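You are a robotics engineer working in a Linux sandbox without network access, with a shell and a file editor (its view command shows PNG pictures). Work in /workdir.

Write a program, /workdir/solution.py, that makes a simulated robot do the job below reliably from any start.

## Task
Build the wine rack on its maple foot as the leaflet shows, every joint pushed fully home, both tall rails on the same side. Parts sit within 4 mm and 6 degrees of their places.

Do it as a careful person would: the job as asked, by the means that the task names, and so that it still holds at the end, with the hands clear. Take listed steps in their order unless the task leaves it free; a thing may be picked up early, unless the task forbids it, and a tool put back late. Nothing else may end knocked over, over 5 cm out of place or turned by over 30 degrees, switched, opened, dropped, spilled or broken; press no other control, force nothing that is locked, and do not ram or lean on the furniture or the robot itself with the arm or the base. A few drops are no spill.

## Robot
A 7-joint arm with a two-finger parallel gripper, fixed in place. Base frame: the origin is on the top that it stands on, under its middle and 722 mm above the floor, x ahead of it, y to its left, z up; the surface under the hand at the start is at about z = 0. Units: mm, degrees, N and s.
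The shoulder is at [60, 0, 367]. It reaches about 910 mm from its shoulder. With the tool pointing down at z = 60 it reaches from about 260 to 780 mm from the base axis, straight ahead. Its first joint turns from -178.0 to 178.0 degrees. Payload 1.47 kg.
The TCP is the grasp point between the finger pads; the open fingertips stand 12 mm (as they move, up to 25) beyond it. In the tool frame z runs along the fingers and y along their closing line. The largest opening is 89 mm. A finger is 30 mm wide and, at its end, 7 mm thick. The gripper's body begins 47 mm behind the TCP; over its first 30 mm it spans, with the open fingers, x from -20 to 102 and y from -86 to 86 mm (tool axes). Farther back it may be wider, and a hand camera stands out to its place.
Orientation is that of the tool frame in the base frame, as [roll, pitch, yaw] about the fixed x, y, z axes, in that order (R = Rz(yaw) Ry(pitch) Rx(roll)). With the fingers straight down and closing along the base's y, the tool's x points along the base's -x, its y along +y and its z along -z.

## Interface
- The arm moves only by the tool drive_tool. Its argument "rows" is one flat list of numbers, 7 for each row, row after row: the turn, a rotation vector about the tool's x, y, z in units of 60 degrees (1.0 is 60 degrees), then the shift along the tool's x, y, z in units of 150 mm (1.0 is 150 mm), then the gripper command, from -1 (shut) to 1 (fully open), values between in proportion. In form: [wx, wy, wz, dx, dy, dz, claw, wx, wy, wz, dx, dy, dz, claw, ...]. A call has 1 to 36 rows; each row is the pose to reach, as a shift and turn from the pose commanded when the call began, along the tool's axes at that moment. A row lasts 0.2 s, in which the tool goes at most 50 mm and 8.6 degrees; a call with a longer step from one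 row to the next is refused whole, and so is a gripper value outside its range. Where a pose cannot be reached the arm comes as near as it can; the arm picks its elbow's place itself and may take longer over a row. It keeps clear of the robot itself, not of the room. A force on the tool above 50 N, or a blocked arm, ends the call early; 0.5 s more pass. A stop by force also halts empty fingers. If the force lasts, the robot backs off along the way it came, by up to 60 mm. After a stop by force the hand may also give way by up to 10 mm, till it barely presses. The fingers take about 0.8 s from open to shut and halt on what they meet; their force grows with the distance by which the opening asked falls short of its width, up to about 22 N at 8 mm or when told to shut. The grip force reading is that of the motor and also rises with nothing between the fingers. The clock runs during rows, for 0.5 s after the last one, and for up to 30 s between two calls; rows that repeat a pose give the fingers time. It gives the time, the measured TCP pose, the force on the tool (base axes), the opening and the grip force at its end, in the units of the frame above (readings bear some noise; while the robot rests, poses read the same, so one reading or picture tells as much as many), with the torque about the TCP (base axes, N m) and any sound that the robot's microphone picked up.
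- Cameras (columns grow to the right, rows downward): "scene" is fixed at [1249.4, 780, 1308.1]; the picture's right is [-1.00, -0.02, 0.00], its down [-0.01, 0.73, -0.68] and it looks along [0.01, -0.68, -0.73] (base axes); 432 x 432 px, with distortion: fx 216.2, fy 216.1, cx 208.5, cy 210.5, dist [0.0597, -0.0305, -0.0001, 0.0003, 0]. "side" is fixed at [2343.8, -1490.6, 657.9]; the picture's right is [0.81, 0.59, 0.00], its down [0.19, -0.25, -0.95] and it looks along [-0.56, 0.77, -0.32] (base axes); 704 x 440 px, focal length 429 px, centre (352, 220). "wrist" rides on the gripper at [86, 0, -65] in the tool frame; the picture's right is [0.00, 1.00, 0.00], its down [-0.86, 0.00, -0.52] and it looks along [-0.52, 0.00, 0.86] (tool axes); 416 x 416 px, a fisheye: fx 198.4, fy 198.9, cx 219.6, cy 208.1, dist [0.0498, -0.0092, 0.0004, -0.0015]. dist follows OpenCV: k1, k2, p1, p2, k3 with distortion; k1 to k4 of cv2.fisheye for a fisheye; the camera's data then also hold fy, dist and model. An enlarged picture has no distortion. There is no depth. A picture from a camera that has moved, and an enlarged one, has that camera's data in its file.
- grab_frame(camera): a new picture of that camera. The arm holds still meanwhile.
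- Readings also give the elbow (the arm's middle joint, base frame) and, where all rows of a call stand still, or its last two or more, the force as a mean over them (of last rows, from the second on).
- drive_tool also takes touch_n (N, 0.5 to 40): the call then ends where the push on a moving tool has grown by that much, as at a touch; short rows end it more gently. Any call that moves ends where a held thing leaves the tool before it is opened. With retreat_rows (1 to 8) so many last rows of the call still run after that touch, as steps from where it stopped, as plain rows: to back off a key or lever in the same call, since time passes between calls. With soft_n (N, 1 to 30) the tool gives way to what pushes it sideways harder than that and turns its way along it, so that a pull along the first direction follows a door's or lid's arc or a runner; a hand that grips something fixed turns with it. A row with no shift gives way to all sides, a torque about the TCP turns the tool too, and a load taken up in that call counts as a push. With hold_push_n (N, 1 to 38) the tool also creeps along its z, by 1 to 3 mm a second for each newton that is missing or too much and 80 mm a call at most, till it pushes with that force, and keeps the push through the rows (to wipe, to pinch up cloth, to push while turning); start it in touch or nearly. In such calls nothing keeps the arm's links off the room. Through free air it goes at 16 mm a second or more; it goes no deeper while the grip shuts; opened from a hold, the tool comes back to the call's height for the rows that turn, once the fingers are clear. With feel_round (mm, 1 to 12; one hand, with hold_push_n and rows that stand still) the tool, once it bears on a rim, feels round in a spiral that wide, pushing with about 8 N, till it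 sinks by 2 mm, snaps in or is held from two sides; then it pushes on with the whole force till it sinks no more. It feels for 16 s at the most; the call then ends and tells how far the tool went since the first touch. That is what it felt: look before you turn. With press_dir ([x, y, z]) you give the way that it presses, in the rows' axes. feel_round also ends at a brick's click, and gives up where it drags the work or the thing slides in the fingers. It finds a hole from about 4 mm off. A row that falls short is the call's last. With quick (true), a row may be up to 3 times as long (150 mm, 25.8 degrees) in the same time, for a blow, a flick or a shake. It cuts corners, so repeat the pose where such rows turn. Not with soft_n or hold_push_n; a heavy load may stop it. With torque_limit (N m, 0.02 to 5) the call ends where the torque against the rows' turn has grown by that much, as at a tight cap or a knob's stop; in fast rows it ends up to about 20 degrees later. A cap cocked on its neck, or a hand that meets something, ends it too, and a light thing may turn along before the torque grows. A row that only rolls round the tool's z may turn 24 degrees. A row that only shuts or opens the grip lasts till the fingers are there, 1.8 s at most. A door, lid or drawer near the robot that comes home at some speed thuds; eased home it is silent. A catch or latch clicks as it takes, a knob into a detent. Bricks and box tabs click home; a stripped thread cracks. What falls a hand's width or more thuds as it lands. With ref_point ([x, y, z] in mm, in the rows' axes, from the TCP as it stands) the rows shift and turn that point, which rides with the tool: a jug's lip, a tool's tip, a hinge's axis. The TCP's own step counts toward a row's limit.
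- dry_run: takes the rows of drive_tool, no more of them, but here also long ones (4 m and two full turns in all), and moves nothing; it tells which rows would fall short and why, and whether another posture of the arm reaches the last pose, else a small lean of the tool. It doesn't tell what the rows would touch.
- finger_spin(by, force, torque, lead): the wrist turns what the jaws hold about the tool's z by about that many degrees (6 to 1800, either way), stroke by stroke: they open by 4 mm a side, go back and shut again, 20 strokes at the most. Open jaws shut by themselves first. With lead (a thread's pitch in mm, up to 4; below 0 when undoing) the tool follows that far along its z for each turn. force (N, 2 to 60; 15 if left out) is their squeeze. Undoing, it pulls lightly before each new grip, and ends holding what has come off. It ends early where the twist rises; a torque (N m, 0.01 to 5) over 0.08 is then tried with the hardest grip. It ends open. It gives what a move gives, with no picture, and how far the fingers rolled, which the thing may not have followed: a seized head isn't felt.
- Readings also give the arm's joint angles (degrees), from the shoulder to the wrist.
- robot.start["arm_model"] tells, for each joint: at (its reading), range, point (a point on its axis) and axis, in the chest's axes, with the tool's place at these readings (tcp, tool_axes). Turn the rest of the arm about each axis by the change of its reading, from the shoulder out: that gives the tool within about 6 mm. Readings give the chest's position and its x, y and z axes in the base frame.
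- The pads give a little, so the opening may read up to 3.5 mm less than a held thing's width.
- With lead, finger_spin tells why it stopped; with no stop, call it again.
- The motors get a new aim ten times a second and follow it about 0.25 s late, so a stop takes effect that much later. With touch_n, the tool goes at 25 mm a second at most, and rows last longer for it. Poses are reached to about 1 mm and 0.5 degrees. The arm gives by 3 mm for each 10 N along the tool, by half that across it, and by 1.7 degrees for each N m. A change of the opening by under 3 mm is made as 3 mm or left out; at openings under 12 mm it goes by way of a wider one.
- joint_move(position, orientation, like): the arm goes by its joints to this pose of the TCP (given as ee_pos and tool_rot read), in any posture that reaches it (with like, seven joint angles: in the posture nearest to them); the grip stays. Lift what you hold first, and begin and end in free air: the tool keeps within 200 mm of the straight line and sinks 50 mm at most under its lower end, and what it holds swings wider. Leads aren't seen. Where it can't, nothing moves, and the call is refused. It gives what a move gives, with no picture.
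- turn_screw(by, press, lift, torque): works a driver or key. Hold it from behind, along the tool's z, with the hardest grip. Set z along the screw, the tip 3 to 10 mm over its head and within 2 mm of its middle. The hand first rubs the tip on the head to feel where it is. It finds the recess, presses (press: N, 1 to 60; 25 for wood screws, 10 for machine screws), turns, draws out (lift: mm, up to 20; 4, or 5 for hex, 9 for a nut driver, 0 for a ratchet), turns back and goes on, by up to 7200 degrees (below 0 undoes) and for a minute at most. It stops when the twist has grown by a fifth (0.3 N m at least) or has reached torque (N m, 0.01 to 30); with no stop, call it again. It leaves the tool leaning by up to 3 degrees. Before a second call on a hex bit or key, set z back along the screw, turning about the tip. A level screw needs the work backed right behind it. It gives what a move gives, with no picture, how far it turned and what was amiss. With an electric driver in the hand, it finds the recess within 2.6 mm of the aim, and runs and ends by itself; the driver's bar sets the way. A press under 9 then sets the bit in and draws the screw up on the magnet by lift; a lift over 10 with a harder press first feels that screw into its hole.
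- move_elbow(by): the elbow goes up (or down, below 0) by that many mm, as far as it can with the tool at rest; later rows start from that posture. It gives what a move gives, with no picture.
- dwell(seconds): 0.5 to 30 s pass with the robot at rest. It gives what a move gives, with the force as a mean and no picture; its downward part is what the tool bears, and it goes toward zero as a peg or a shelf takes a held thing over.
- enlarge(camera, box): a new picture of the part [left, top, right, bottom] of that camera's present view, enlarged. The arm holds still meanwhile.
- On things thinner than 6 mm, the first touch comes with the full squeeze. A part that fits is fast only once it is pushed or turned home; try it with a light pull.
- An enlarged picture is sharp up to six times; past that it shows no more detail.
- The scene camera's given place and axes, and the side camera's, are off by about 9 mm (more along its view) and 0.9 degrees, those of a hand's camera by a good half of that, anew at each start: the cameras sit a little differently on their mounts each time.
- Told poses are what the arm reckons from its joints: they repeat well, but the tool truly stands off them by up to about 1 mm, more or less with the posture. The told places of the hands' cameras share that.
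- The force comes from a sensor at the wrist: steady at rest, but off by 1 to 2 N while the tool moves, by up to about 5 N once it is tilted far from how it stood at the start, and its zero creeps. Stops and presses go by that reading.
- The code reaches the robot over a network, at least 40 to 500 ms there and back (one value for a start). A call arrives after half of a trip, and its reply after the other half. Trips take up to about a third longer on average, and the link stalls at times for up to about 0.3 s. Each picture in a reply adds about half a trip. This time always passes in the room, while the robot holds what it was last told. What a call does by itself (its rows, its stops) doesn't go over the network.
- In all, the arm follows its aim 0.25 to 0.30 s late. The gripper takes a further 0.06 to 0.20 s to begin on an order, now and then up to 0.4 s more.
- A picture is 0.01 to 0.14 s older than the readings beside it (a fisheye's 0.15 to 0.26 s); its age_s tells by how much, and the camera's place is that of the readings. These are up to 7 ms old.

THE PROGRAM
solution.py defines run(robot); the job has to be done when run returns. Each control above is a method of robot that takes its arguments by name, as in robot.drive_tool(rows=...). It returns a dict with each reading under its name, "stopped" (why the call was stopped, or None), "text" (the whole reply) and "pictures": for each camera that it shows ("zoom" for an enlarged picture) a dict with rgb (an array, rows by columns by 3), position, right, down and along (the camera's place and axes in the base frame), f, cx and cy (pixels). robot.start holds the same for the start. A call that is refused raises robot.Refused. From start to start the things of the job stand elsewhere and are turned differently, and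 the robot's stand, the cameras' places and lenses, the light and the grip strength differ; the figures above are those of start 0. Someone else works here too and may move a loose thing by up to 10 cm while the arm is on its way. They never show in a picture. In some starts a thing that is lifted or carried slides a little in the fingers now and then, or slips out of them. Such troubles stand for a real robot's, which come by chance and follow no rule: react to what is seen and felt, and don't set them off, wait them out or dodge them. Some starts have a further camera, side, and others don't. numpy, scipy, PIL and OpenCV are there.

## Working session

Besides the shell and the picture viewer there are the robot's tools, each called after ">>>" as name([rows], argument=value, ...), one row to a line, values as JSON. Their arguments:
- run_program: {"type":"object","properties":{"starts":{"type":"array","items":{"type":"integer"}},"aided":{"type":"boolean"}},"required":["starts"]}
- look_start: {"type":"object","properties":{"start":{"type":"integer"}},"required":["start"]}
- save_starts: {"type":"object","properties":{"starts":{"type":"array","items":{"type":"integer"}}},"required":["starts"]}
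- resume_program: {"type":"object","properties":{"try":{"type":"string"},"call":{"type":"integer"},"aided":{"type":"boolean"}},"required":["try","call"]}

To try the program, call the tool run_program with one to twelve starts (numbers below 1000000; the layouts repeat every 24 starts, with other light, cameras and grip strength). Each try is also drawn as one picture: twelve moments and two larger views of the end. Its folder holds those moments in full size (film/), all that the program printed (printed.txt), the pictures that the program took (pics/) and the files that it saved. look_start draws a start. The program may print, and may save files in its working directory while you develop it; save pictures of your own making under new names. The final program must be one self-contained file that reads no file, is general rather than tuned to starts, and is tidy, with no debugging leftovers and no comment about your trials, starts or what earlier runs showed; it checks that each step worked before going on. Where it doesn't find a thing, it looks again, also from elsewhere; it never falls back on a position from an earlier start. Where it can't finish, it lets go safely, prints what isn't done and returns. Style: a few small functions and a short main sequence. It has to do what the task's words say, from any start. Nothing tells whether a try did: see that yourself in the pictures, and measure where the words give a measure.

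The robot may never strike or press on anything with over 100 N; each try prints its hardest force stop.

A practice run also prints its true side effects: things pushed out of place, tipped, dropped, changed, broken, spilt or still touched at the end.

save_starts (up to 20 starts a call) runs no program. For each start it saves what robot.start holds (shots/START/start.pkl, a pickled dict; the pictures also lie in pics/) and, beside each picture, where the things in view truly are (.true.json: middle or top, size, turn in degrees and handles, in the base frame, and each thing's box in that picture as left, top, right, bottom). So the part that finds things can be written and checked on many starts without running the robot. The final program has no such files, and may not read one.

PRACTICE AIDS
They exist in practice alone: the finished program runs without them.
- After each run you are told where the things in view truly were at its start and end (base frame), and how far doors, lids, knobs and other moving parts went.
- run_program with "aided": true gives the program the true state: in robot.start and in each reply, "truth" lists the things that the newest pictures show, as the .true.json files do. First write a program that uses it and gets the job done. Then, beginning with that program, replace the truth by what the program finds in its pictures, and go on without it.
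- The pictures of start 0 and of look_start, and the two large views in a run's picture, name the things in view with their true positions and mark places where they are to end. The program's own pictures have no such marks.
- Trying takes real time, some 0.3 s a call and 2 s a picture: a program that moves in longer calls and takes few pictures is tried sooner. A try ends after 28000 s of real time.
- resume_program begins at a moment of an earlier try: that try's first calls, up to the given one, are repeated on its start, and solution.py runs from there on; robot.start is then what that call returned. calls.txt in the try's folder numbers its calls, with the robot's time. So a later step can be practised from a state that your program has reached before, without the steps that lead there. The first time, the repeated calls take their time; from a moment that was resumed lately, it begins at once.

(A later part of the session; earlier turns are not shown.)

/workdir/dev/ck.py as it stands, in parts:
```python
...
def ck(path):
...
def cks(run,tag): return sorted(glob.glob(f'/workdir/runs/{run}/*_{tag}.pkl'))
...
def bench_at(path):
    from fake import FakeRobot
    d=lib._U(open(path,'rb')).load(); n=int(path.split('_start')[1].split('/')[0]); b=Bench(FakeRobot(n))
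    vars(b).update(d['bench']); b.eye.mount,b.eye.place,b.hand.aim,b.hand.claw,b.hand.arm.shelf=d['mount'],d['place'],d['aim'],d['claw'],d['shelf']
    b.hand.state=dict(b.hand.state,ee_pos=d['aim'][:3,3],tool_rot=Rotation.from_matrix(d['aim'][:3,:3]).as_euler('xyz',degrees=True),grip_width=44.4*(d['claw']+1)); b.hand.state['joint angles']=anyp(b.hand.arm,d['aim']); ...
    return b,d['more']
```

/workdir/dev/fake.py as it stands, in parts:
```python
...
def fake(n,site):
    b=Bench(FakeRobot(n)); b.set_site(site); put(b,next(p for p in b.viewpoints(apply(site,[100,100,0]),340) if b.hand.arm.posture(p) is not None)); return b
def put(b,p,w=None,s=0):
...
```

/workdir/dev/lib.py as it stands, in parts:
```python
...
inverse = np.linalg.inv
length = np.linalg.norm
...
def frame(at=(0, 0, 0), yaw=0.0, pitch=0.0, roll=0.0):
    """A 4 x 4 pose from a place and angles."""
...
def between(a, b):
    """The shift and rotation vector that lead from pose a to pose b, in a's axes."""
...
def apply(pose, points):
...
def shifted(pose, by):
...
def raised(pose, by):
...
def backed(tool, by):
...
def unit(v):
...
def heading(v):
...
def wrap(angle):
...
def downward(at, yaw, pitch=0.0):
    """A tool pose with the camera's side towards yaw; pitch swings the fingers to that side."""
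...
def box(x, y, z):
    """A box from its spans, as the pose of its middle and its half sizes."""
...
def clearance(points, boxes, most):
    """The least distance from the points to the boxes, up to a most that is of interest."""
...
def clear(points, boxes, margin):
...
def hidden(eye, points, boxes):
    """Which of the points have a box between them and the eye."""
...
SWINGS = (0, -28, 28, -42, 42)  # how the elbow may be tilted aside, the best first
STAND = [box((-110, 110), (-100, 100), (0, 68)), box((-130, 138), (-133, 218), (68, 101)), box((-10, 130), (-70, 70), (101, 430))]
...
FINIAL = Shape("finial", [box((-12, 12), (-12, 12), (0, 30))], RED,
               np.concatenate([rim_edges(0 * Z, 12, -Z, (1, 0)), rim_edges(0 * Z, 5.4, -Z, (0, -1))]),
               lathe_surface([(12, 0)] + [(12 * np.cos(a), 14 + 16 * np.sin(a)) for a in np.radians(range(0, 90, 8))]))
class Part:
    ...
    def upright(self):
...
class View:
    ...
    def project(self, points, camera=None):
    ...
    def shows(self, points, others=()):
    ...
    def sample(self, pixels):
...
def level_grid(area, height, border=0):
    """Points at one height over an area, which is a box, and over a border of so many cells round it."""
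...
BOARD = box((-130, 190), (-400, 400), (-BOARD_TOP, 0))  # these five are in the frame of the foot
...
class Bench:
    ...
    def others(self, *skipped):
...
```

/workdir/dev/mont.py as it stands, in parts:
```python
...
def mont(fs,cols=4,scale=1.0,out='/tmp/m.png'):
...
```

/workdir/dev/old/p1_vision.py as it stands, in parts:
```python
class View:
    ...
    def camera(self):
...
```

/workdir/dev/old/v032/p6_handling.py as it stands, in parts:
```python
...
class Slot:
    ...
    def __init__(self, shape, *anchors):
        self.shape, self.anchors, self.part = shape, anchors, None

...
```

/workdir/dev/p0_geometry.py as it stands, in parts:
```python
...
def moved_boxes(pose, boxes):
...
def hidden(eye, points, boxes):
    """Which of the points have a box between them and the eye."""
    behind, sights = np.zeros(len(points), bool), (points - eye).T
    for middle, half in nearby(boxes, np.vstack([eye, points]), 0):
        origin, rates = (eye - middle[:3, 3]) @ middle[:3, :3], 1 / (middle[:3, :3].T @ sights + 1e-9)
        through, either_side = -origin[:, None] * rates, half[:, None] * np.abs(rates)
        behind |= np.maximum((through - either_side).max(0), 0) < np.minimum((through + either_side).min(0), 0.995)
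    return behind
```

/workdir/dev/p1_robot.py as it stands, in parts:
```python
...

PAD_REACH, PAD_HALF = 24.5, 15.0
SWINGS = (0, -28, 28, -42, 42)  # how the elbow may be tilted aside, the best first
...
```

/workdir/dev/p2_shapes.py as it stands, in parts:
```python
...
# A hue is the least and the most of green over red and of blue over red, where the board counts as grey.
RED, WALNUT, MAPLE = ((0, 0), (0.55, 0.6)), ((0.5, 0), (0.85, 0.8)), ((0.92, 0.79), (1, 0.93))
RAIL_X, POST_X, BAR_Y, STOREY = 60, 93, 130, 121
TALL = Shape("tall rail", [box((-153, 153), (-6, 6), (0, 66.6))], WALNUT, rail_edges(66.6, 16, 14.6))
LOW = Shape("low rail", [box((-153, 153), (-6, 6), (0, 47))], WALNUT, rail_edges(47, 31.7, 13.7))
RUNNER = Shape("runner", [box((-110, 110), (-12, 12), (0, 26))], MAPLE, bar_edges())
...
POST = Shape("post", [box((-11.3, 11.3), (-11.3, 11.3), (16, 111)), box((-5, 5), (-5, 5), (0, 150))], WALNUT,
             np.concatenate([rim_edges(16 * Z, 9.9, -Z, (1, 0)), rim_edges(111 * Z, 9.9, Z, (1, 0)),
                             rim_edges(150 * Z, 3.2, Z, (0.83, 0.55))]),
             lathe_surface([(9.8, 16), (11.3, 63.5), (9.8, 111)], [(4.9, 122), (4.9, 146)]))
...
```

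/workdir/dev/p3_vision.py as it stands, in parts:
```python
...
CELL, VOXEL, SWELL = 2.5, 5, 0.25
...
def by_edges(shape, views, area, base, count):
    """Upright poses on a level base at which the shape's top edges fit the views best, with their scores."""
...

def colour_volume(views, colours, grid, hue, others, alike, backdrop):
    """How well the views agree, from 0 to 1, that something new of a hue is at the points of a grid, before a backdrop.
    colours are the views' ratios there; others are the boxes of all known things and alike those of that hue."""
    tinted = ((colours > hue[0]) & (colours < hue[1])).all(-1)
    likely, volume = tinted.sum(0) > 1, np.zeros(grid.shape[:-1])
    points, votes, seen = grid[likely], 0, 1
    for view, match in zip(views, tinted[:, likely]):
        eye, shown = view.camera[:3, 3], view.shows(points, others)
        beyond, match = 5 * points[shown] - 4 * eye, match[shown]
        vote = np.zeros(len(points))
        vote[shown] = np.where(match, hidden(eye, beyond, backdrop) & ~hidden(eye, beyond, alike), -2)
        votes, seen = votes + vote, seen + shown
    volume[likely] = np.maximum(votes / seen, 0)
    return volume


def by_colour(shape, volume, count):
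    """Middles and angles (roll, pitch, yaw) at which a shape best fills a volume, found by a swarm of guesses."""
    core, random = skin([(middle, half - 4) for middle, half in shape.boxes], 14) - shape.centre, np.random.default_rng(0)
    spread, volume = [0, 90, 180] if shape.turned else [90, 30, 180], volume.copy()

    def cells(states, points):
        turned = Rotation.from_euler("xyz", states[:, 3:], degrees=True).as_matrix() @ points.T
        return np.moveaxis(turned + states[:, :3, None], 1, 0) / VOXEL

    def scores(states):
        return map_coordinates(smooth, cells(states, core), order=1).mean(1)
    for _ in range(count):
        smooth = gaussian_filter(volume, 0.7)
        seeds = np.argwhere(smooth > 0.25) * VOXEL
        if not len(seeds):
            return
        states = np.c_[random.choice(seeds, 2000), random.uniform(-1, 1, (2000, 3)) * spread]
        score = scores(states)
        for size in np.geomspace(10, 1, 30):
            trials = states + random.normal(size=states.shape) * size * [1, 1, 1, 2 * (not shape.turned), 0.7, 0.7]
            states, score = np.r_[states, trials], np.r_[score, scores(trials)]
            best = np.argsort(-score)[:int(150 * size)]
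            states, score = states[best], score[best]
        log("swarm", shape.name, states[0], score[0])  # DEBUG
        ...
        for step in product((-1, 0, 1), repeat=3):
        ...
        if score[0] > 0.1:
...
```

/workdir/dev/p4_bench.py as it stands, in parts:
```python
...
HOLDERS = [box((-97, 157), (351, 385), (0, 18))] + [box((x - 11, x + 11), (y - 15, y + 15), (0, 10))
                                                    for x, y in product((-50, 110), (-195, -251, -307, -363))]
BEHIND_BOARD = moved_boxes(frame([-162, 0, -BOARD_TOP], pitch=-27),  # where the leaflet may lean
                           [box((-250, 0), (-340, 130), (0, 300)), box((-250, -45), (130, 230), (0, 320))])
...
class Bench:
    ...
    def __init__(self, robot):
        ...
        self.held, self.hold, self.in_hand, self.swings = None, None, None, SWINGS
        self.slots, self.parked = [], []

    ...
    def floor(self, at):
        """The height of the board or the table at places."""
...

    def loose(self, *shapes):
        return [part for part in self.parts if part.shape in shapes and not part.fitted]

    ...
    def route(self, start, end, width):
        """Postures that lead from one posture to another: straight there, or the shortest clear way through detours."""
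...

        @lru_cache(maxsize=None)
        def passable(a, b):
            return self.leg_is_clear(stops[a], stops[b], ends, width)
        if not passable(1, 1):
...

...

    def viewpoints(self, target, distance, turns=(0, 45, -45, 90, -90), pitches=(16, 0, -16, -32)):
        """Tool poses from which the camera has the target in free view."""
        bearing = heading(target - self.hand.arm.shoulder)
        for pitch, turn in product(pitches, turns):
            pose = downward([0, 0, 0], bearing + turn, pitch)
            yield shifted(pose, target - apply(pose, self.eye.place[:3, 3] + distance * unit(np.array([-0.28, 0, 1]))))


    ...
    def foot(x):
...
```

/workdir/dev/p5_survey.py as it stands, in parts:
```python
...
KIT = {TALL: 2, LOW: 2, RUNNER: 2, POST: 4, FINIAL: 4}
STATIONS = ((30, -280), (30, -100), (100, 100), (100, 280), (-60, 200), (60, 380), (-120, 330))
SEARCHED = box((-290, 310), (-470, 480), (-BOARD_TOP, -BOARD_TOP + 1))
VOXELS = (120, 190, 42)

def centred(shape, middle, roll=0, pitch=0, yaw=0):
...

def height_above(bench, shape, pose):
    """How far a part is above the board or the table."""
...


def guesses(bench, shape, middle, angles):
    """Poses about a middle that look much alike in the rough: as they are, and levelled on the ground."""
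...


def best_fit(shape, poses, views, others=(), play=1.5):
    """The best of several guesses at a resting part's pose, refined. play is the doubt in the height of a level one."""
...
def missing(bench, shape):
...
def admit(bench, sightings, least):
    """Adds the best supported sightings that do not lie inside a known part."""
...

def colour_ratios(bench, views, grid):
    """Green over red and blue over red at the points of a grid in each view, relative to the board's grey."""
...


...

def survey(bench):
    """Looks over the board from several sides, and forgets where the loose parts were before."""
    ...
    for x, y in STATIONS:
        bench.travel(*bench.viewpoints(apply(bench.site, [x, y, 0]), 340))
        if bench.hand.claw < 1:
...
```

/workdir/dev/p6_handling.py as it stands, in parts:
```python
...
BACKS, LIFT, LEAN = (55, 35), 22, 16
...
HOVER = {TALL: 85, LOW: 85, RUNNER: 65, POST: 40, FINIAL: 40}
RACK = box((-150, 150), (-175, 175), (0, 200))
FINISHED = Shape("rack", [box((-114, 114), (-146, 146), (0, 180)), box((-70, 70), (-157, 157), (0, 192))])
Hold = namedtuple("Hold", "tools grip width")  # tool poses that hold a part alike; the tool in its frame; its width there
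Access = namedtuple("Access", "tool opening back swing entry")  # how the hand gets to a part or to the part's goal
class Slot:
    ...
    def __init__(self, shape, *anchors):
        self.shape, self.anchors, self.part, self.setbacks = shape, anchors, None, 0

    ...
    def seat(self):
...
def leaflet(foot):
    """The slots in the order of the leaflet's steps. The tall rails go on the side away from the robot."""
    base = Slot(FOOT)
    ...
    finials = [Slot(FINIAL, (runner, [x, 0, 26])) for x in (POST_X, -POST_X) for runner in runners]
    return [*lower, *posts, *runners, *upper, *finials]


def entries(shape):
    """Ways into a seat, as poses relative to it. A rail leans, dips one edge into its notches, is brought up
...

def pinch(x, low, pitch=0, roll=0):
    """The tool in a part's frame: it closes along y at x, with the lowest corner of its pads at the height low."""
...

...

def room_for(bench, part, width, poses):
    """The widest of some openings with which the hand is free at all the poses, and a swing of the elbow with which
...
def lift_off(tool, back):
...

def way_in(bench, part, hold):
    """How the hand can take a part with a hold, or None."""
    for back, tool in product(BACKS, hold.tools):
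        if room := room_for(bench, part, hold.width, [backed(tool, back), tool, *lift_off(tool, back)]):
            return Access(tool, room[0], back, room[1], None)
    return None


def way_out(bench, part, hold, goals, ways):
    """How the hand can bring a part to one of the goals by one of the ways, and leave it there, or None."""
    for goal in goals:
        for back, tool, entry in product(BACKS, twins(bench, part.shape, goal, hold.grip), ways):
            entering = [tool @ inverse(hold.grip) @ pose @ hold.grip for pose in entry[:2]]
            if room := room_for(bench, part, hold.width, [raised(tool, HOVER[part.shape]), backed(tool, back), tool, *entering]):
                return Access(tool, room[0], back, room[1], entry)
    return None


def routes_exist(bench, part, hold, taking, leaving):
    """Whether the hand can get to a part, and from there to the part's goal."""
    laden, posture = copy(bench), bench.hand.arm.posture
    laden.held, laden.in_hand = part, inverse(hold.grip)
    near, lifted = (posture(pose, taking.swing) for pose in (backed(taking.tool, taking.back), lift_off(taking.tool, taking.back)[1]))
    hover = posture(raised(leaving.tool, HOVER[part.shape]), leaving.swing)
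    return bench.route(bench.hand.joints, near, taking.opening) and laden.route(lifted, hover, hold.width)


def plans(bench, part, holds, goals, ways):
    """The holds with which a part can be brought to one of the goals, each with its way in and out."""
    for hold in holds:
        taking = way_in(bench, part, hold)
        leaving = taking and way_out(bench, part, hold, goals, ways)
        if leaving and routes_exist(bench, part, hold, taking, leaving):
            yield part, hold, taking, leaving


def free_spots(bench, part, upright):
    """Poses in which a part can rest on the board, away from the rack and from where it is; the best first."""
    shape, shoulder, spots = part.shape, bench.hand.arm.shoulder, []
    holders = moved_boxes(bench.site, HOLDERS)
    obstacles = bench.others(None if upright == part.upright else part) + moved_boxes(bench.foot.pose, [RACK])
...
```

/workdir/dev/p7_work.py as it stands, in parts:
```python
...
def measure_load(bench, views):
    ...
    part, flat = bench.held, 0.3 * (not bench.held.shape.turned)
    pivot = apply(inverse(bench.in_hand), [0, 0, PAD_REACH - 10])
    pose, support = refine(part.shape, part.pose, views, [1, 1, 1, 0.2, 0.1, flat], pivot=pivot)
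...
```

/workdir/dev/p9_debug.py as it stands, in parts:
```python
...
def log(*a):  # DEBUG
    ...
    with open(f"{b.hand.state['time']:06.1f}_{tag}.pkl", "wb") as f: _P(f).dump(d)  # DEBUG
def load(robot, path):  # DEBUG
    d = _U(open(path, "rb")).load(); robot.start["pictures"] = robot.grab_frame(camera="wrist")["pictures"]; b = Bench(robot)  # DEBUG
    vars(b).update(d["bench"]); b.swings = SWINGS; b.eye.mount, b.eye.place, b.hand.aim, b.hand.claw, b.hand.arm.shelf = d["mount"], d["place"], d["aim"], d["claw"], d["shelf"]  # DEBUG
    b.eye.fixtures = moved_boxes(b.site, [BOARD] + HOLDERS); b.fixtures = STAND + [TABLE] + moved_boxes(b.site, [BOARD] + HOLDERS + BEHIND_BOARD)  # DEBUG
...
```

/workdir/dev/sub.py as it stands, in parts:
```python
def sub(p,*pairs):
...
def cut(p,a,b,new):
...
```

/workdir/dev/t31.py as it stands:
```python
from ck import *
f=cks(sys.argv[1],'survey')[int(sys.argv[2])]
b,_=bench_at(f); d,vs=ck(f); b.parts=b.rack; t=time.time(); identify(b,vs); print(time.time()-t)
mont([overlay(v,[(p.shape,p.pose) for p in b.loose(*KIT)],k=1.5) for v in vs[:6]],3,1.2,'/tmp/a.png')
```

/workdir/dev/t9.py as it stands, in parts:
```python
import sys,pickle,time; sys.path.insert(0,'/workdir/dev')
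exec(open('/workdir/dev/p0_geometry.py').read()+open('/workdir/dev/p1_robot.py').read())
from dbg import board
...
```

```bash
cd /workdir/dev; export OMP_NUM_THREADS=1 OPENBLAS_NUM_THREADS=1; python -W ignore t31.py 059_start7 0 | sed 's/  */ /g' | grep -v "seen \(tall\|low\|run\)" | head -22
```

```text
swarm post [ 102.83 888.04 7.37 0. 90.02 -139.56] 0.64
 fit 0.49 [-131.94 464.52 -17.32 105.16 36. -105.77]
swarm post [177.67 854.99 68.87 0. -56.47 154.12] 0.55
 fit 0.41 [ -53.85 358.16 98. -142.97 32.88 80.52]
swarm post [282.46 841.58 110.25 0. 3.75 -81.97] 0.33
 fit 0.58 [ -5.76 368.93 13.45 0.1 0.76 -81.95]
swarm post [185.61 885.4 68.94 0. 44.24 -30.04] 0.32
 fit 0.42 [ -61.65 387.28 110.12 -36.34 -131.43 -16.98]
swarm post [352.33 843.82 99.56 0. -5.75 103.06] 0.28
 fit 0.87 [ 64.49 368.66 2.41 0.15 -0. 103.07]
swarm post [139.05 845.1 59.75 0. 49.94 -15.52] 0.26
 fit 0.46 [-206.74 397.53 -1.45 8.9 50.35 -15.41]
seen post [ 64.49 368.66 2.41 0.15 -0. 103.07] [305.66 274.89 14.41] 0.87
swarm finial [164.8 721.59 24.55 0. -34.95 143.3 ] 0.32
 fit 0.99 [-124.94 251.56 -0.19 -0.06 0.27 -44.9 ]
swarm finial [435.4 584.94 26.37 0. 2.01 -44.32] 0.28
 fit 0.99 [145.8 116.36 0.13 -0.03 -0.11 -44.91]
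swarm finial [425.04 794.92 25.72 0. -1.3 50.88] 0.27
 fit 0.97 [133.74 324.62 0.18 0.05 0.13 -44.91]
swarm finial [145. 630. 15. 0. 30.98 -1.14] 0.19
 fit 0.95 [-144.31 160.26 -13.11 -0.05 -0.06 -44.91]
swarm finial [ 150.22 725.96 11.23 0. 0.42 -175.21] 0.02
```

View /tmp/a.png

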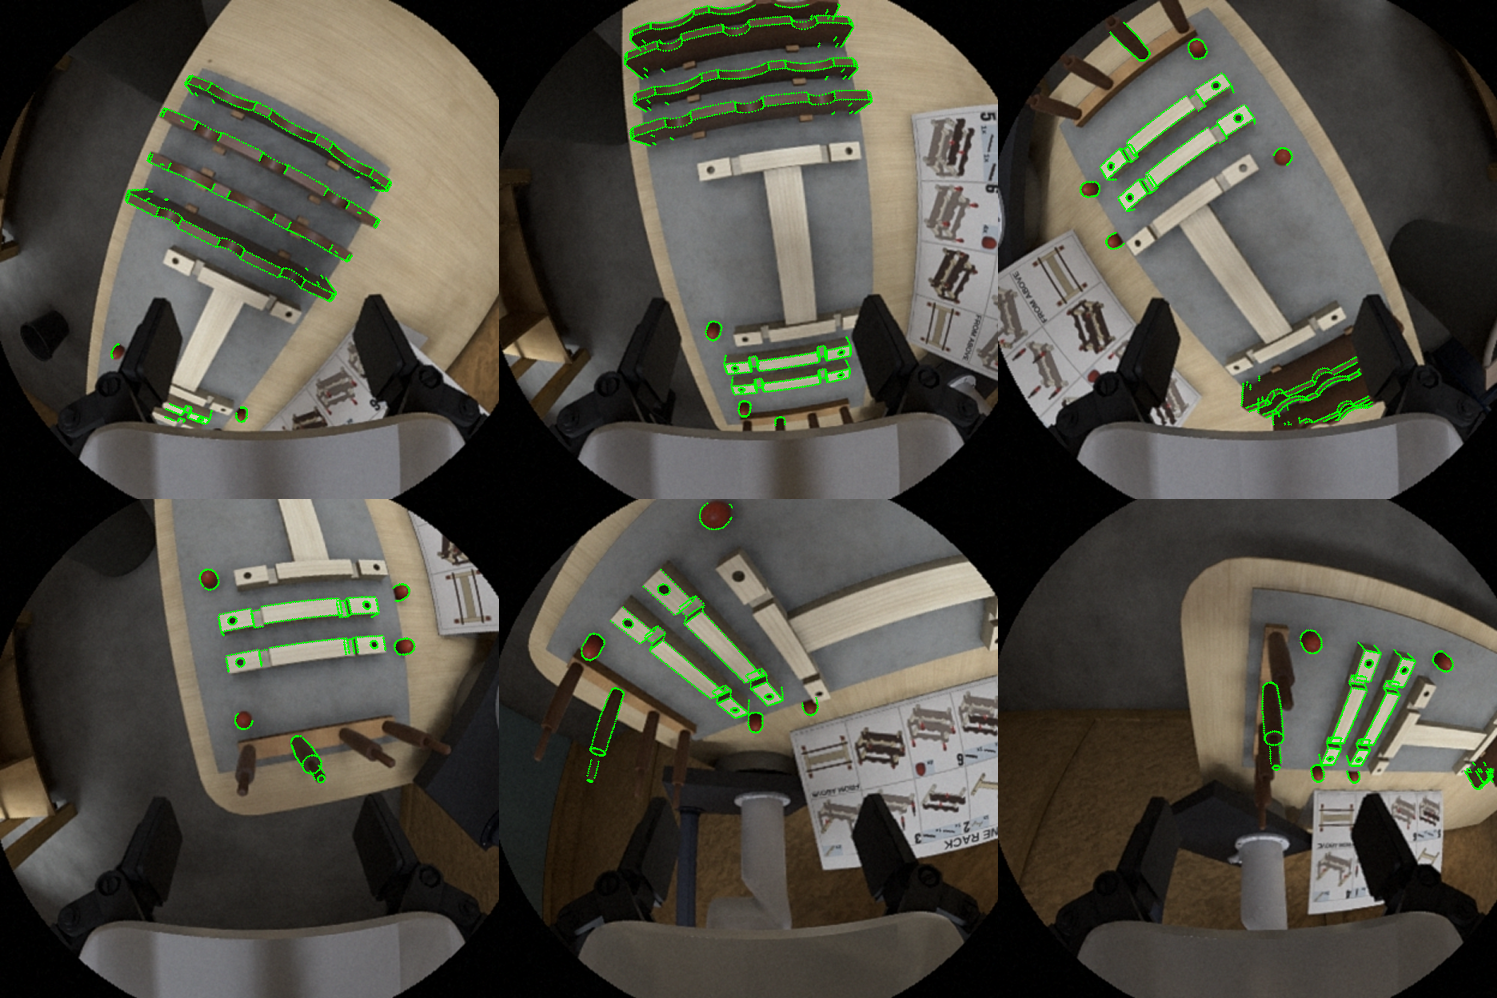

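```bash
cd /workdir/dev; export OMP_NUM_THREADS=1 OPENBLAS_NUM_THREADS=1; cat > t32.py <<'E'
from ck import *
rows=[]
for run,k in (('059_start7',0),('059_start12',1),('044_start2',0),('059_start1',2)):
    f=cks(run,'survey')[k]; b,_=bench_at(f); d,vs=ck(f)
    board=level_grid(moved_boxes(b.site,[BOARD])[0],13)[::4,::4]
    grey=np.median(np.concatenate([v.sample(v.project(board))[v.shows(board,b.others())] for v in vs]),0)
    for v in (vs[1],vs[3],vs[5]):
        c=(v.image+1)/grey; g,bl,br=c[...,1]/c[...,0],c[...,2]/c[...,0],c.mean(2)
        im=v.rgb[:,:,::-1].copy()
        w=(g>0.5)&(g<0.85)&(bl<0.8); w2=w&(g+0.2*br<0.93); m=(g>0.92)&(g<1)&(bl>0.79)&(bl<0.93)&(br>1.05)
        im[w]=(0,0,255); im[w2]=(0,255,0); im[m]=(255,0,0); im[(g<0.55)&(bl<0.6)]=(0,255,255); rows.append(im)
mont(rows,6,0.66,'/tmp/a.png')
E
sed -i 's/    behind, sights = np.zeros(len(points), bool), (points - eye).T/&/' p0_geometry.py; python -W ignore t32.py
```

```text
(no output)
```

View /tmp/a.png

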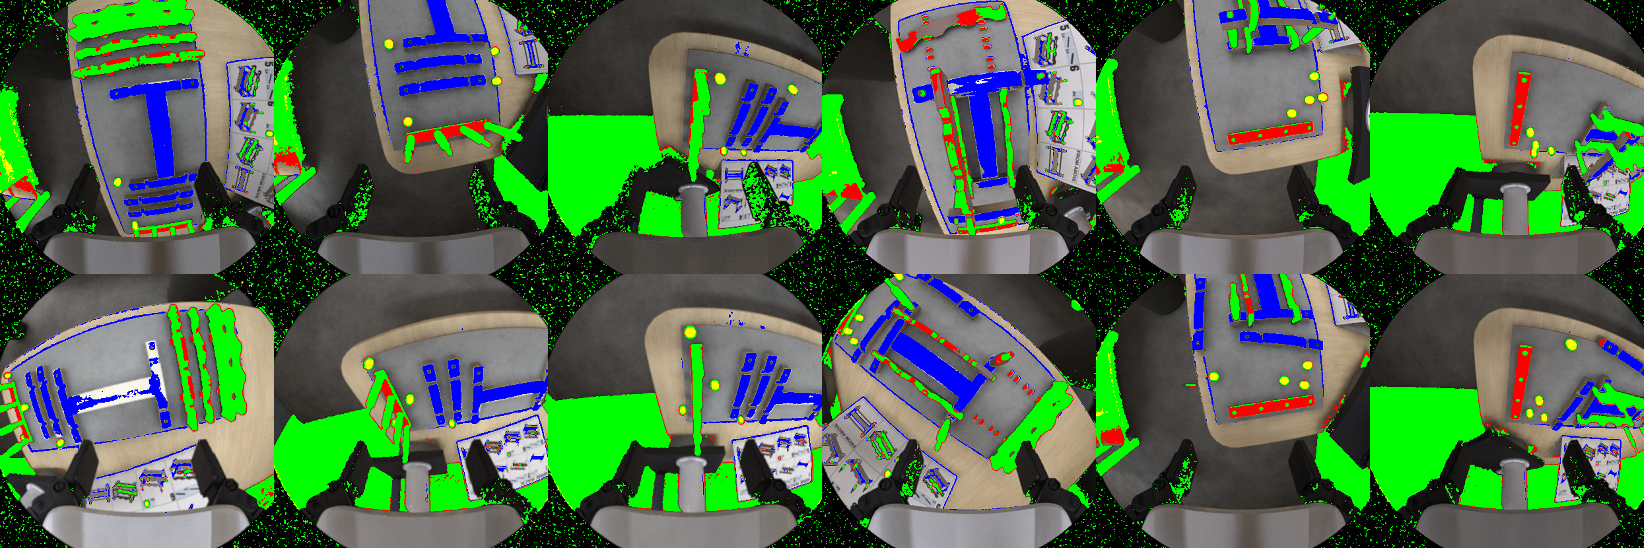

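```bash
cd /workdir/dev; python - <<'E'
from sub import *
sub('p2_shapes.py',("((0.5, 0), (0.85, 0.8))","((0.5, 0), (0.87, 0.9))"))
cut('p3_vision.py','def colour_volume','def by_colour','')
cut('p5_survey.py','def colour_ratios','def survey','''def expected_sightings(bench, views):
    """Fits of parts that stand as they are laid out: boards on their edges, posts in their holder; and of a part in its seat."""
    area, slot = moved_boxes(bench.site, [SEARCHED])[0], bench.open_slots()[0]
    places = [(shape, [pose]) for shape in (TALL, LOW, RUNNER) if missing(bench, shape)
              for base in (BOARD_TOP, 0) for pose, _ in by_edges(shape, views, area, base, 5)]
    places += [(POST, [bench.site @ frame(hole)]) for hole in POST_HOLES if missing(bench, POST)]
    places += [(slot.shape, [raised(slot.seat, proud) for proud in (0, 10, 20, 30)])]
    return [(shape, best_fit(shape, poses, views, bench.others(), 0.5)) for shape, poses in places]


def colour_ratios(bench, views, grid):
    """Green over red and blue over red at the points of a grid in each view, relative to the board's grey."""
    board = level_grid(moved_boxes(bench.site, [BOARD])[0], BOARD_TOP + 1)[::4, ::4]
    grey = np.median(np.concatenate([view.sample(view.project(board))[view.shows(board, bench.others())] for view in views]), 0)
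    for view in views:
        colours = (view.sample(view.project(grid.reshape(-1, *grid.shape[2:]))).reshape(grid.shape) + 1) / grey
        yield colours[..., 1:] / colours[..., :1]


def colour_volume(bench, views, ratios, grid, hue):
    """How well the views agree, from 0 to 1, that something unknown of a hue is at the points of a grid.
    That hue tells nothing where a known thing of the same hue, or the room beyond the table, lies behind."""
    tinted = ((ratios > hue[0]) & (ratios < hue[1])).all(-1)
    likely, volume = tinted.sum(0) > 1, np.zeros(grid.shape[:-1])
    others = STAND + moved_boxes(bench.site, BEHIND_BOARD) + bench.others()
    alike = STAND + moved_boxes(bench.site, HOLDERS) + [b for part in bench.parts if part.shape.hue is hue for b in part.boxes]
    points, votes, seen = grid[likely], np.zeros(likely.sum()), 1
    for view, match in zip(views, tinted[:, likely]):
        eye, shown = view.camera[:3, 3], view.shows(points, others)
        beyond = 5 * points[shown] - 4 * eye
        telling = hidden(eye, beyond, moved_boxes(bench.site, [SEARCHED])) & ~hidden(eye, beyond, alike)
        votes[shown] += np.where(match[shown], telling, -2)
        seen = seen + shown
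    volume[likely] = np.maximum(votes / seen, 0)
    return volume


def identify(bench, views):
    """Finds the parts that are not known yet in the views: first where they are expected, then by their colour."""
    sightings, corner = expected_sightings(bench, views), bench.site @ SEARCHED[0] @ frame(-SEARCHED[1])
    admit(bench, sightings, 0.75)
    grid = apply(corner, VOXEL * np.moveaxis(np.indices(VOXELS), 0, -1))
    ratios = np.array(list(colour_ratios(bench, views, grid)))
    for shape in KIT:
        if count := missing(bench, shape):
            for middle, angles in by_colour(shape, colour_volume(bench, views, ratios, grid, shape.hue), count + 2):
                poses = guesses(bench, shape, apply(corner, middle), angles + Z * heading(corner[:3, 0]))
                sightings.append((shape, best_fit(shape, poses, views, bench.others())))
                log("  fit", sightings[-1][1].support, between(bench.site, sightings[-1][1].pose))  # DEBUG
            admit(bench, sightings, 0.75)
    admit(bench, sightings, 0.6)


''')
sub('p5_survey.py',("SEARCHED = box((-290, 310), (-470, 480), (-BOARD_TOP, -BOARD_TOP + 1))\nVOXELS = (120, 190, 42)",
"SEARCHED = box((-290, 260), (-490, 460), (-BOARD_TOP, 1 - BOARD_TOP))\nVOXELS = (110, 190, 42)\nPOST_HOLES = [(x, 368, 2) for x in (-75, -5, 65, 135)]"))
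sub('p4_bench.py',("""    def loose(self, *shapes):""","""    def open_slots(self):
        \"\"\"The empty slots of the leaflet's first step that is not done.\"\"\"
        return next(filter(None, ([slot for slot in step if not slot.part] for step in self.steps)), [])

    def loose(self, *shapes):"""),("self.slots, self.parked = [], []","self.steps, self.parked = [], []"))
sub('p6_handling.py',("    return [*lower, *posts, *runners, *upper, *finials]","    return [lower, posts, runners, upper, finials]"),
("The slots in the order of the leaflet's steps.","The slots of each of the leaflet's steps."))
sub('p9_debug.py',("b.swings = SWINGS;","b.swings = SWINGS; upgrade(b);"),("def load(robot, path):","def upgrade(b):  # DEBUG\n    if 'slots' in vars(b): s = b.slots or sum(leaflet(b.foot), []); b.steps = [s[:2], s[2:6], s[6:8], s[8:10], s[10:]]; del b.slots  # DEBUG\ndef load(robot, path):"))
sub('ck.py',("vars(b).update(d['bench']);","vars(b).update(d['bench']); upgrade(b);"))
E
./mk.sh dev/e6.py; export OMP_NUM_THREADS=1 OPENBLAS_NUM_THREADS=1; timeout 570 python -W ignore t19.py '040*' '044*' '059*' '041_start[08]'
```

```text
040_start0/ 15 f96 l84 p79 r87 t87 ['L1 ez-0 e1 s0.97', 'finial e102 ez-0 tilt0 s0.96'] 14s
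040_start17 15 f71 l82 p75 r88 t85 ['L0 ez-2 e1 s0.71'] 15s
040_start25 15 f98 l86 p81 r85 t90 [] 15s
040_start26 15 f75 l82 p81 r89 t87 ['finial e0 ez-2 tilt0 s0.75'] 13s
040_start43 15 f95 l79 p76 r84 t83 [] 15s
040_start46 15 f95 l81 p83 r91 t86 ['finial e132 ez-15 tilt90 s0.95'] 16s
040_start55 15 f77 l82 p85 r91 t90 [] 17s
040_start79 15 f70 l80 p79 r89 t87 ['L110 ez2 e2 s0.70'] 16s
041_start0/ 15 f96 l84 p81 r88 t86 ['finial e102 ez-0 tilt0 s0.99', 'L3 ez-1 e1 s0.96'] 16s
041_start8/ 15 f72 l85 p81 r90 t82 ['finial e184 ez-15 tilt90 s0.72'] 16s
044_start0/ 15 f99 l84 p81 r89 t86 ['finial e102 ez-0 tilt0 s0.99', 'L1 ez-1 e2 s0.99'] 17s
044_start1/ 15 f99 l86 p80 r83 t87 [] 18s
044_start10 15 f81 l81 p79 r88 t87 ['L-179 ez-1 e1 s0.81'] 15s
044_start13 15 f69 l79 p78 r88 t85 ['low rail e1 ez-3 tilt0 s0.79', 'L26 ez-1 e3 s0.69'] 15s
044_start2/ 15 f82 l79 p77 r86 t81 ['finial e1 ez-3 tilt0 s0.82'] 14s
044_start5/ 15 f96 l76 p81 r90 t85 [] 21s
059_start1/ 15 f98 l87 p81 r81 t86 [] 14s
059_start12 15 f96 l83 p79 r91 t86 [] 15s
059_start13 15 f70 l80 p80 r88 t86 ['L27 ez-1 e3 s0.70'] 13s
059_start19 15 f97 l84 p83 r88 t87 [] 13s
059_start7/ 15 f95 l83 p82 r91 t88 [] 14s
059_start8/ 15 f79 l85 p80 r91 t85 ['finial e184 ez-18 tilt90 s0.79'] 12s
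```

```bash
cd /workdir/dev; python - <<'E'
from sub import *
sub('p1_robot.py',("""@lru_cache(maxsize=None)
def finger_boxes(width):
    tip, boxes = PAD_REACH - 12.5 * (width / 89) ** 2.7, []""","""def fingertip(width):
    \"\"\"How far the fingers stand beyond the TCP at an opening.\"\"\"
    return 24.5 - 12.5 * (width / 89) ** 2.7


@lru_cache(maxsize=None)
def finger_boxes(width):
    tip, boxes = fingertip(width), []"""),("PAD_REACH, PAD_HALF = 24.5, 15.0","PAD_HALF = 15"))
sub('p4_bench.py',("self.steps, self.parked = [], []","self.steps, self.parked, self.setbacks = [], [], 0"),
("""    def viewpoints(self, target, distance, turns=(0, 45, -45, 90, -90), pitches=(16, 0, -16, -32)):
        \"\"\"Tool poses from which the camera has the target in free view.\"\"\"
        bearing = heading(target - self.hand.arm.shoulder)
        for pitch, turn in product(pitches, turns):
            pose = downward([0, 0, 0], bearing + turn, pitch)
            yield shifted(pose, target - apply(pose, self.eye.place[:3, 3] + distance * unit(np.array([-0.28, 0, 1]))))
""","""    def viewpoints(self, target):
        \"\"\"Tool poses that point the camera at a target, those with a free view first; other ones after each setback.\"\"\"
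        bearing, camera, poses = heading(target - self.hand.arm.shoulder), self.eye.place[:3, 3], []
        for pitch, turn in product((16, 0, -16, -32), np.roll([0, 45, -45, 90, -90], -(self.setbacks // 2))):
            pose = downward([0, 0, 0], bearing + turn, pitch)
            poses.append(shifted(pose, target - apply(pose, camera + 340 * unit(np.array([-0.28, 0, 1])))))
        return sorted(poses, key=lambda pose: hidden(apply(pose, camera), target[None] + 30 * Z, self.others())[0])
"""))
sub('p5_survey.py',("bench.viewpoints(apply(bench.site, [x, y, 0]), 340)","bench.viewpoints(apply(bench.site, [x, y, 0]))"))
cut('p5_survey.py','def height_above','def guesses','')
sub('p5_survey.py',("def guesses(bench, shape, middle, angles):","def guesses(bench, shape, middle, angles):"))
sub('fake.py',("b.viewpoints(apply(site,[100,100,0]),340)","b.viewpoints(apply(site,[100,100,0]))"))
sub('p6_handling.py',("self.shape, self.anchors, self.part, self.setbacks = shape, anchors, None, 0","self.shape, self.anchors, self.part = shape, anchors, None"))
cut('p6_handling.py','def pinch(','def room_for','''def pinch(x, low, pitch=0, roll=0, width=0):
    """The tool in a part's frame: it closes along y at x, with the lowest corner of its pads at the height low."""
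    tool, tip = frame(roll=roll) @ downward([0, 0, 0], 0, pitch), fingertip(width)
    spot = apply(tool, [-np.clip(pitch / 3, -7, 7), 0, tip - 8])
    corners = apply(tool, [[side * PAD_HALF, 0, tip] for side in (-1, 1)])
    return shifted(tool, [x - spot[0], -spot[1], low - corners[:, 2].min()])


def side_pinch(low, pitch):
    """A pinch from the side of a finial, with the pads just short of the ground that it lies on."""
    tilt = np.radians(abs(pitch))
    return pinch(np.sign(pitch) * (FINIAL.radius - 2.5 - 22 * np.cos(tilt) - 8 * np.sin(tilt)), low, pitch)


def twins(bench, shape, pose, grip):
    """The tool poses at which a grip holds a part alike, those that turn the wrist least first."""
    bearing = heading(pose[:3, 3] - bench.hand.arm.shoulder)
    tools = [pose @ frame(yaw=yaw) @ grip for yaw in range(0, 360, 15 if shape.turned else 180)]
    return sorted((tool for tool in tools if tool[2, 2] < 0.2),
                  key=lambda tool: abs(wrap(heading(tool[:3, 1]) + 90 - bearing)) + 500 * abs(tool[2, 1]) * shape.turned)


def hold_by(bench, part, grip, width):
    return Hold(twins(bench, part.shape, part.pose, grip), grip, width)


def rail_holds(bench, part, rolls, depths, places):
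    """Holds on a rail's faces. The tool may be rolled against them; the pads then turn the rail square."""
    for roll, depth, (x, pitch) in product(rolls, depths, places):
        tools = twins(bench, part.shape, part.pose, pinch(x, part.shape.height - depth, pitch, roll))
        yield Hold(tools, pinch(x, part.shape.height - depth, pitch), 12 + max(abs(roll) - 10, 0) * 0.6)


def quarter_turns(part):
    """How often a board has rolled over from upright."""
    return round(heading(part.pose[2, [2, 1]]) / 90)


def across_holds(bench, part, lows, places, pitches):
    """Holds from above on a part that lies on its side or on its back."""
    shape = part.shape
    turn = frame(pitch=90) if shape.turned else frame(roll=-90 * quarter_turns(part))
    _, width, depth = np.ptp(shape.skin @ turn[:3, :3], axis=0)
    for low, pitch, x, yaw in product(lows, pitches, places, (0, 180)):
        yield hold_by(bench, part, frame(shape.centre) @ turn @ frame(yaw=yaw) @ pinch(x, low - depth / 2, pitch, 0, width), width)


def firm_holds(bench, part):
    """Holds with which a part can be fitted, the best first."""
    shape = part.shape
    if shape is POST:
        if not part.upright:
            yield from across_holds(bench, part, (2.5, 5), (0, 20, -20), (45, -45, 30, -30, 15, -15, 0))
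        yield from (hold_by(bench, part, pinch(0, 115, pitch), 10) for pitch in (0, -15, 15, -30, 30, -45, 45))
    elif shape is FINIAL and part.upright:
        for (x, low), pitch in product(((0, 3), (6, 3), (-6, 3), (0, 14.5)), (0, -10, 15, -20, 25, -30, 35, 45)):
            yield hold_by(bench, part, pinch(x, low, pitch), 24)
    elif shape is FINIAL:
        yield from (hold_by(bench, part, side_pinch(3.5, pitch), 24) for pitch in (70, 80, 90, -70, -80, -90, 60, -60))
    elif shape is RUNNER:
        for low, x, pitch in product((4, 14), (0, 25, -25), (0, -15, 15, -30, 30)):
            yield hold_by(bench, part, pinch(x, low, pitch), 24)
    elif part.upright:
        yield from rail_holds(bench, part, (0, 6, -6, 11, -11), (36, 28), ((0, 0), (0, 15), (0, -15), (0, 35), (-42, 35)))
        yield from rail_holds(bench, part, (0, 6, -6, 11, -11, 16.5, -16.5, 19, -19), (20, 14), ((42, 0), (-42, 0), (-42, 32)))
    else:
        yield from rail_holds(bench, part, (0, 15, -15, 30, -30, 45, -45), (22,), list(product((42, -42), (0, 30, -30))))


def rough_holds(bench, part):
    """Holds that will do to move a part aside as it is: a rail may be pinched at an end, a lying finial from any side."""
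    if part.upright:
        if part.shape in (TALL, LOW):
            yield from rail_holds(bench, part, (0, 5, -5, 9, -9), (22,), list(product((42, -42, 132, -132), (0, 15, 32))))
        yield from firm_holds(bench, part)
    elif part.shape is FINIAL:
        for low, pitch in product((3, 7), (0, -10, -20, -25, -30, 15, 30)):
            for tool in twins(bench, FINIAL, frame(part.middle - Z * FINIAL.radius), pinch(0, low, pitch)):
                yield Hold([tool], inverse(part.pose) @ tool, 33)
    else:
        places = (0, 25, -25, 50, -50) if part.shape in (POST, RUNNER) else (42, -42)
        yield from across_holds(bench, part, (2.5, 4.5, 7), places, (0, 15, -15, 30, -30))


''')
cut('p6_handling.py','def way_in',None,'''def way_in(bench, part, hold):
    """How the hand can take a part with a hold and lift it from under nothing, or None."""
    above = [b for other in bench.parts if other.middle[2] > part.middle[2] for b in other.boxes]
    for back, tool in product(BACKS, hold.tools):
        lifted = lift_off(tool, back)
        room = room_for(bench, part, hold.width, [backed(tool, back), tool, *lifted])
        if room and all(clear(apply(pose @ inverse(hold.grip), part.shape.skin), above, 0.5) for pose in lifted):
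            return Access(tool, room[0], back, room[1], None)
    return None


def way_out(bench, part, hold, goals, ways):
    """How the hand can bring a part to one of the goals by one of the ways, and leave it there, or None."""
    for goal in goals:
        for back, tool, entry in product(BACKS, twins(bench, part.shape, goal, hold.grip), ways):
            entering = [tool @ inverse(hold.grip) @ pose @ hold.grip for pose in entry[:2]]
            if room := room_for(bench, part, hold.width, [raised(tool, HOVER[part.shape]), backed(tool, back), tool, *entering]):
                return Access(tool, room[0], back, room[1], entry)
    return None


def routes_exist(bench, part, hold, taking, leaving):
    """Whether the hand can get to a part, and from there to the part's goal."""
    laden, posture = copy(bench), bench.hand.arm.posture
    laden.held, laden.in_hand = part, inverse(hold.grip)
    near, lifted = (posture(pose, taking.swing) for pose in (backed(taking.tool, taking.back), lift_off(taking.tool, taking.back)[1]))
    hover = posture(raised(leaving.tool, HOVER[part.shape]), leaving.swing)
    return bench.route(bench.hand.joints, near, taking.opening) and laden.route(lifted, hover, hold.width)


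def plans(bench, part, holds, goals, ways=([],)):
    """The holds with which a part can be brought to one of the goals, each with its way in and out."""
    for hold in holds if goals else ():
        taking = way_in(bench, part, hold)
        leaving = taking and way_out(bench, part, hold, goals, ways)
        if leaving and routes_exist(bench, part, hold, taking, leaving):
            yield part, hold, taking, leaving


def free_spots(bench, part, lift=0, roll=0, pitch=0):
    """Poses on the board for a part that is turned so, away from the rack and from where it is; the best first."""
    shape, shoulder, spots = part.shape, bench.hand.arm.shoulder, []
    rest, obstacles = centred(shape, 0 * Z, roll, pitch), bench.others(part) + moved_boxes(bench.foot.pose, [RACK])
    if shape is POST and not pitch:
        holes = [bench.site @ frame(hole) for hole in POST_HOLES]
        return [hole for hole in holes if clear(apply(hole, POST.skin), obstacles, 10)]
    if abs(rest[2, 2] - part.pose[2, 2]) < 0.2 and part is not bench.held:
        obstacles += part.boxes
    rest = raised(rest, lift - apply(rest, shape.skin)[:, 2].min())
    holders, yaws = moved_boxes(bench.site, HOLDERS), (0, 45, -45, 90, -90) if pitch else (0,) if shape.turned else (0, 90, 180, -90)
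    for x, y, yaw in product(range(-30, 121, 30), range(-335, 340, 14), yaws):
        at = apply(bench.site, [x, y, 0])
        spot = frame(at, yaw + heading(at - shoulder if shape.turned else bench.site[:3, 0])) @ rest
        points = apply(spot, shape.skin)
        if bench.floor(points).all() and clear(points, holders, 30 if shape is FINIAL else 1 if lift else 5):
            room = clearance(points, obstacles, 60)
            spots += [(abs(length((at - shoulder)[:2]) - 450) / 10 + abs(yaw) / 50 - room, spot)] * int(room > 12)
    return [spot for _, spot in sorted(spots, key=lambda scored: scored[0])[:30]]


def perches(bench, part, slot):
    """Poses in which a rail lies flat across the bars of its slot, where it can be taken by its faces and fitted."""
    later, spots = copy(bench), []
    for y, yaw, roll in product((0, 20, -20, 40, -40, 60, -60), (0, 15, -15), (90, -90)):
        middle = np.r_[bench.foot.pose[:2, 3], slot.seat[2, 3] + 33] + y * slot.seat[:3, 1]
        perched = Part(part.shape, centred(part.shape, middle, roll, 0, heading(slot.seat[:3, 0]) + yaw))
        later.parts = [perched if other is part else other for other in bench.parts]
        if len(spots) < 4 and clear(perched.skin + 5 * Z, bench.others(part), 5):
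            spots += [perched.pose] * any(plans(later, perched, firm_holds(later, perched), [slot.seat], entries(part.shape)))
    return spots


def plans_aside(bench, part):
    """Plans that put a part down at a free spot: upright or nearer to it if that can be done, or else as it lies."""
    shape, turns = part.shape, quarter_turns(part)
    if part.upright:
        yield from plans(bench, part, rough_holds(bench, part), free_spots(bench, part))
        return
    if shape is FINIAL:  # the pads reach a little below its base
        tipping = (hold_by(bench, part, side_pinch(-2, pitch), 24) for pitch in (60, 50, 65))
        yield from plans(bench, part, tipping, free_spots(bench, part, 5))
    if shape is RUNNER and turns:  # let go on its edge, it falls onto the next face
        shallow = across_holds(bench, part, (13,), (0, 25, -25), (0, 15, -15, 30, -30))
        yield from plans(bench, part, shallow, free_spots(bench, part, 6, 90 * abs(turns) - 55))
    if shape.turned:
        yield from plans(bench, part, rough_holds(bench, part), free_spots(bench, part, pitch=90))
        return
    yield from plans(bench, part, firm_holds(bench, part), free_spots(bench, part))
    yield from plans(bench, part, rough_holds(bench, part), free_spots(bench, part, 11.5, 90 * abs(turns)))


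def plans_to_fit(bench, slots):
    """Plans that fill one of the slots. A part that has fallen over gets the first choice of them."""
    shape = slots[0].shape
    for part in sorted(bench.loose(shape), key=lambda part: (part.upright, length(part.middle - apply(bench.site, 200 * X)))):
        strays = [b for other in bench.loose(*KIT) if other is not part for b in other.boxes]
        seats = [slot.seat for slot in slots if clear(apply(slot.seat, shape.skin), strays, 1)]
        yield from plans(bench, part, firm_holds(bench, part), seats, entries(shape))


def plans_to_clear(bench, slots):
    """Plans that move a wanted part to a handier place, or else a part that is close to it or to its seat."""
    slot, wanted = slots[0], bench.loose(slots[0].shape)
    if slot.shape in (TALL, LOW) and wanted and not any(part.upright for part in wanted):
        yield from plans(bench, wanted[0], rough_holds(bench, wanted[0]), perches(bench, wanted[0], slot))
    crowded = moved_boxes(slot.seat, slot.shape.boxes) + [b for part in wanted for b in part.boxes]
    gaps = {part: clearance(part.skin, crowded, 90) + 3 * part.upright for part in bench.loose(*KIT)}
    for part in sorted(gaps, key=lambda part: gaps[part] + 20 * sum(length(part.middle - at) < 30 for at in bench.parked)):
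        if gaps[part] < 90:
            yield from plans_aside(bench, part)


def plans_ahead(bench, slots):
    """Plans that move those parts away, before the posts go in, which the finished rack would shut in."""
    for part in bench.loose(FINIAL, TALL, LOW) if slots[0].shape in (POST, RUNNER) else ():
        later = copy(bench)
        later.parts = [part, Part(FINISHED, bench.foot.pose)]
        if not any(way_in(later, part, hold) for hold in rough_holds(later, part)):
            yield from plans_aside(bench, part)


''')
sub('p7_work.py',("apply(inverse(bench.in_hand), [0, 0, PAD_REACH - 10])","apply(inverse(bench.in_hand), [0, 0, fingertip(0) - 10])"))
E
grep -n "PAD_REACH\|finials_in\|lying(\|GLOSSY" p*.py
```

```text
p7_work.py:26:        for _, other, better in finials_in(bench, views, around(part.middle, 30), others, GLOSSY_RED, 1, play=1.5):
```

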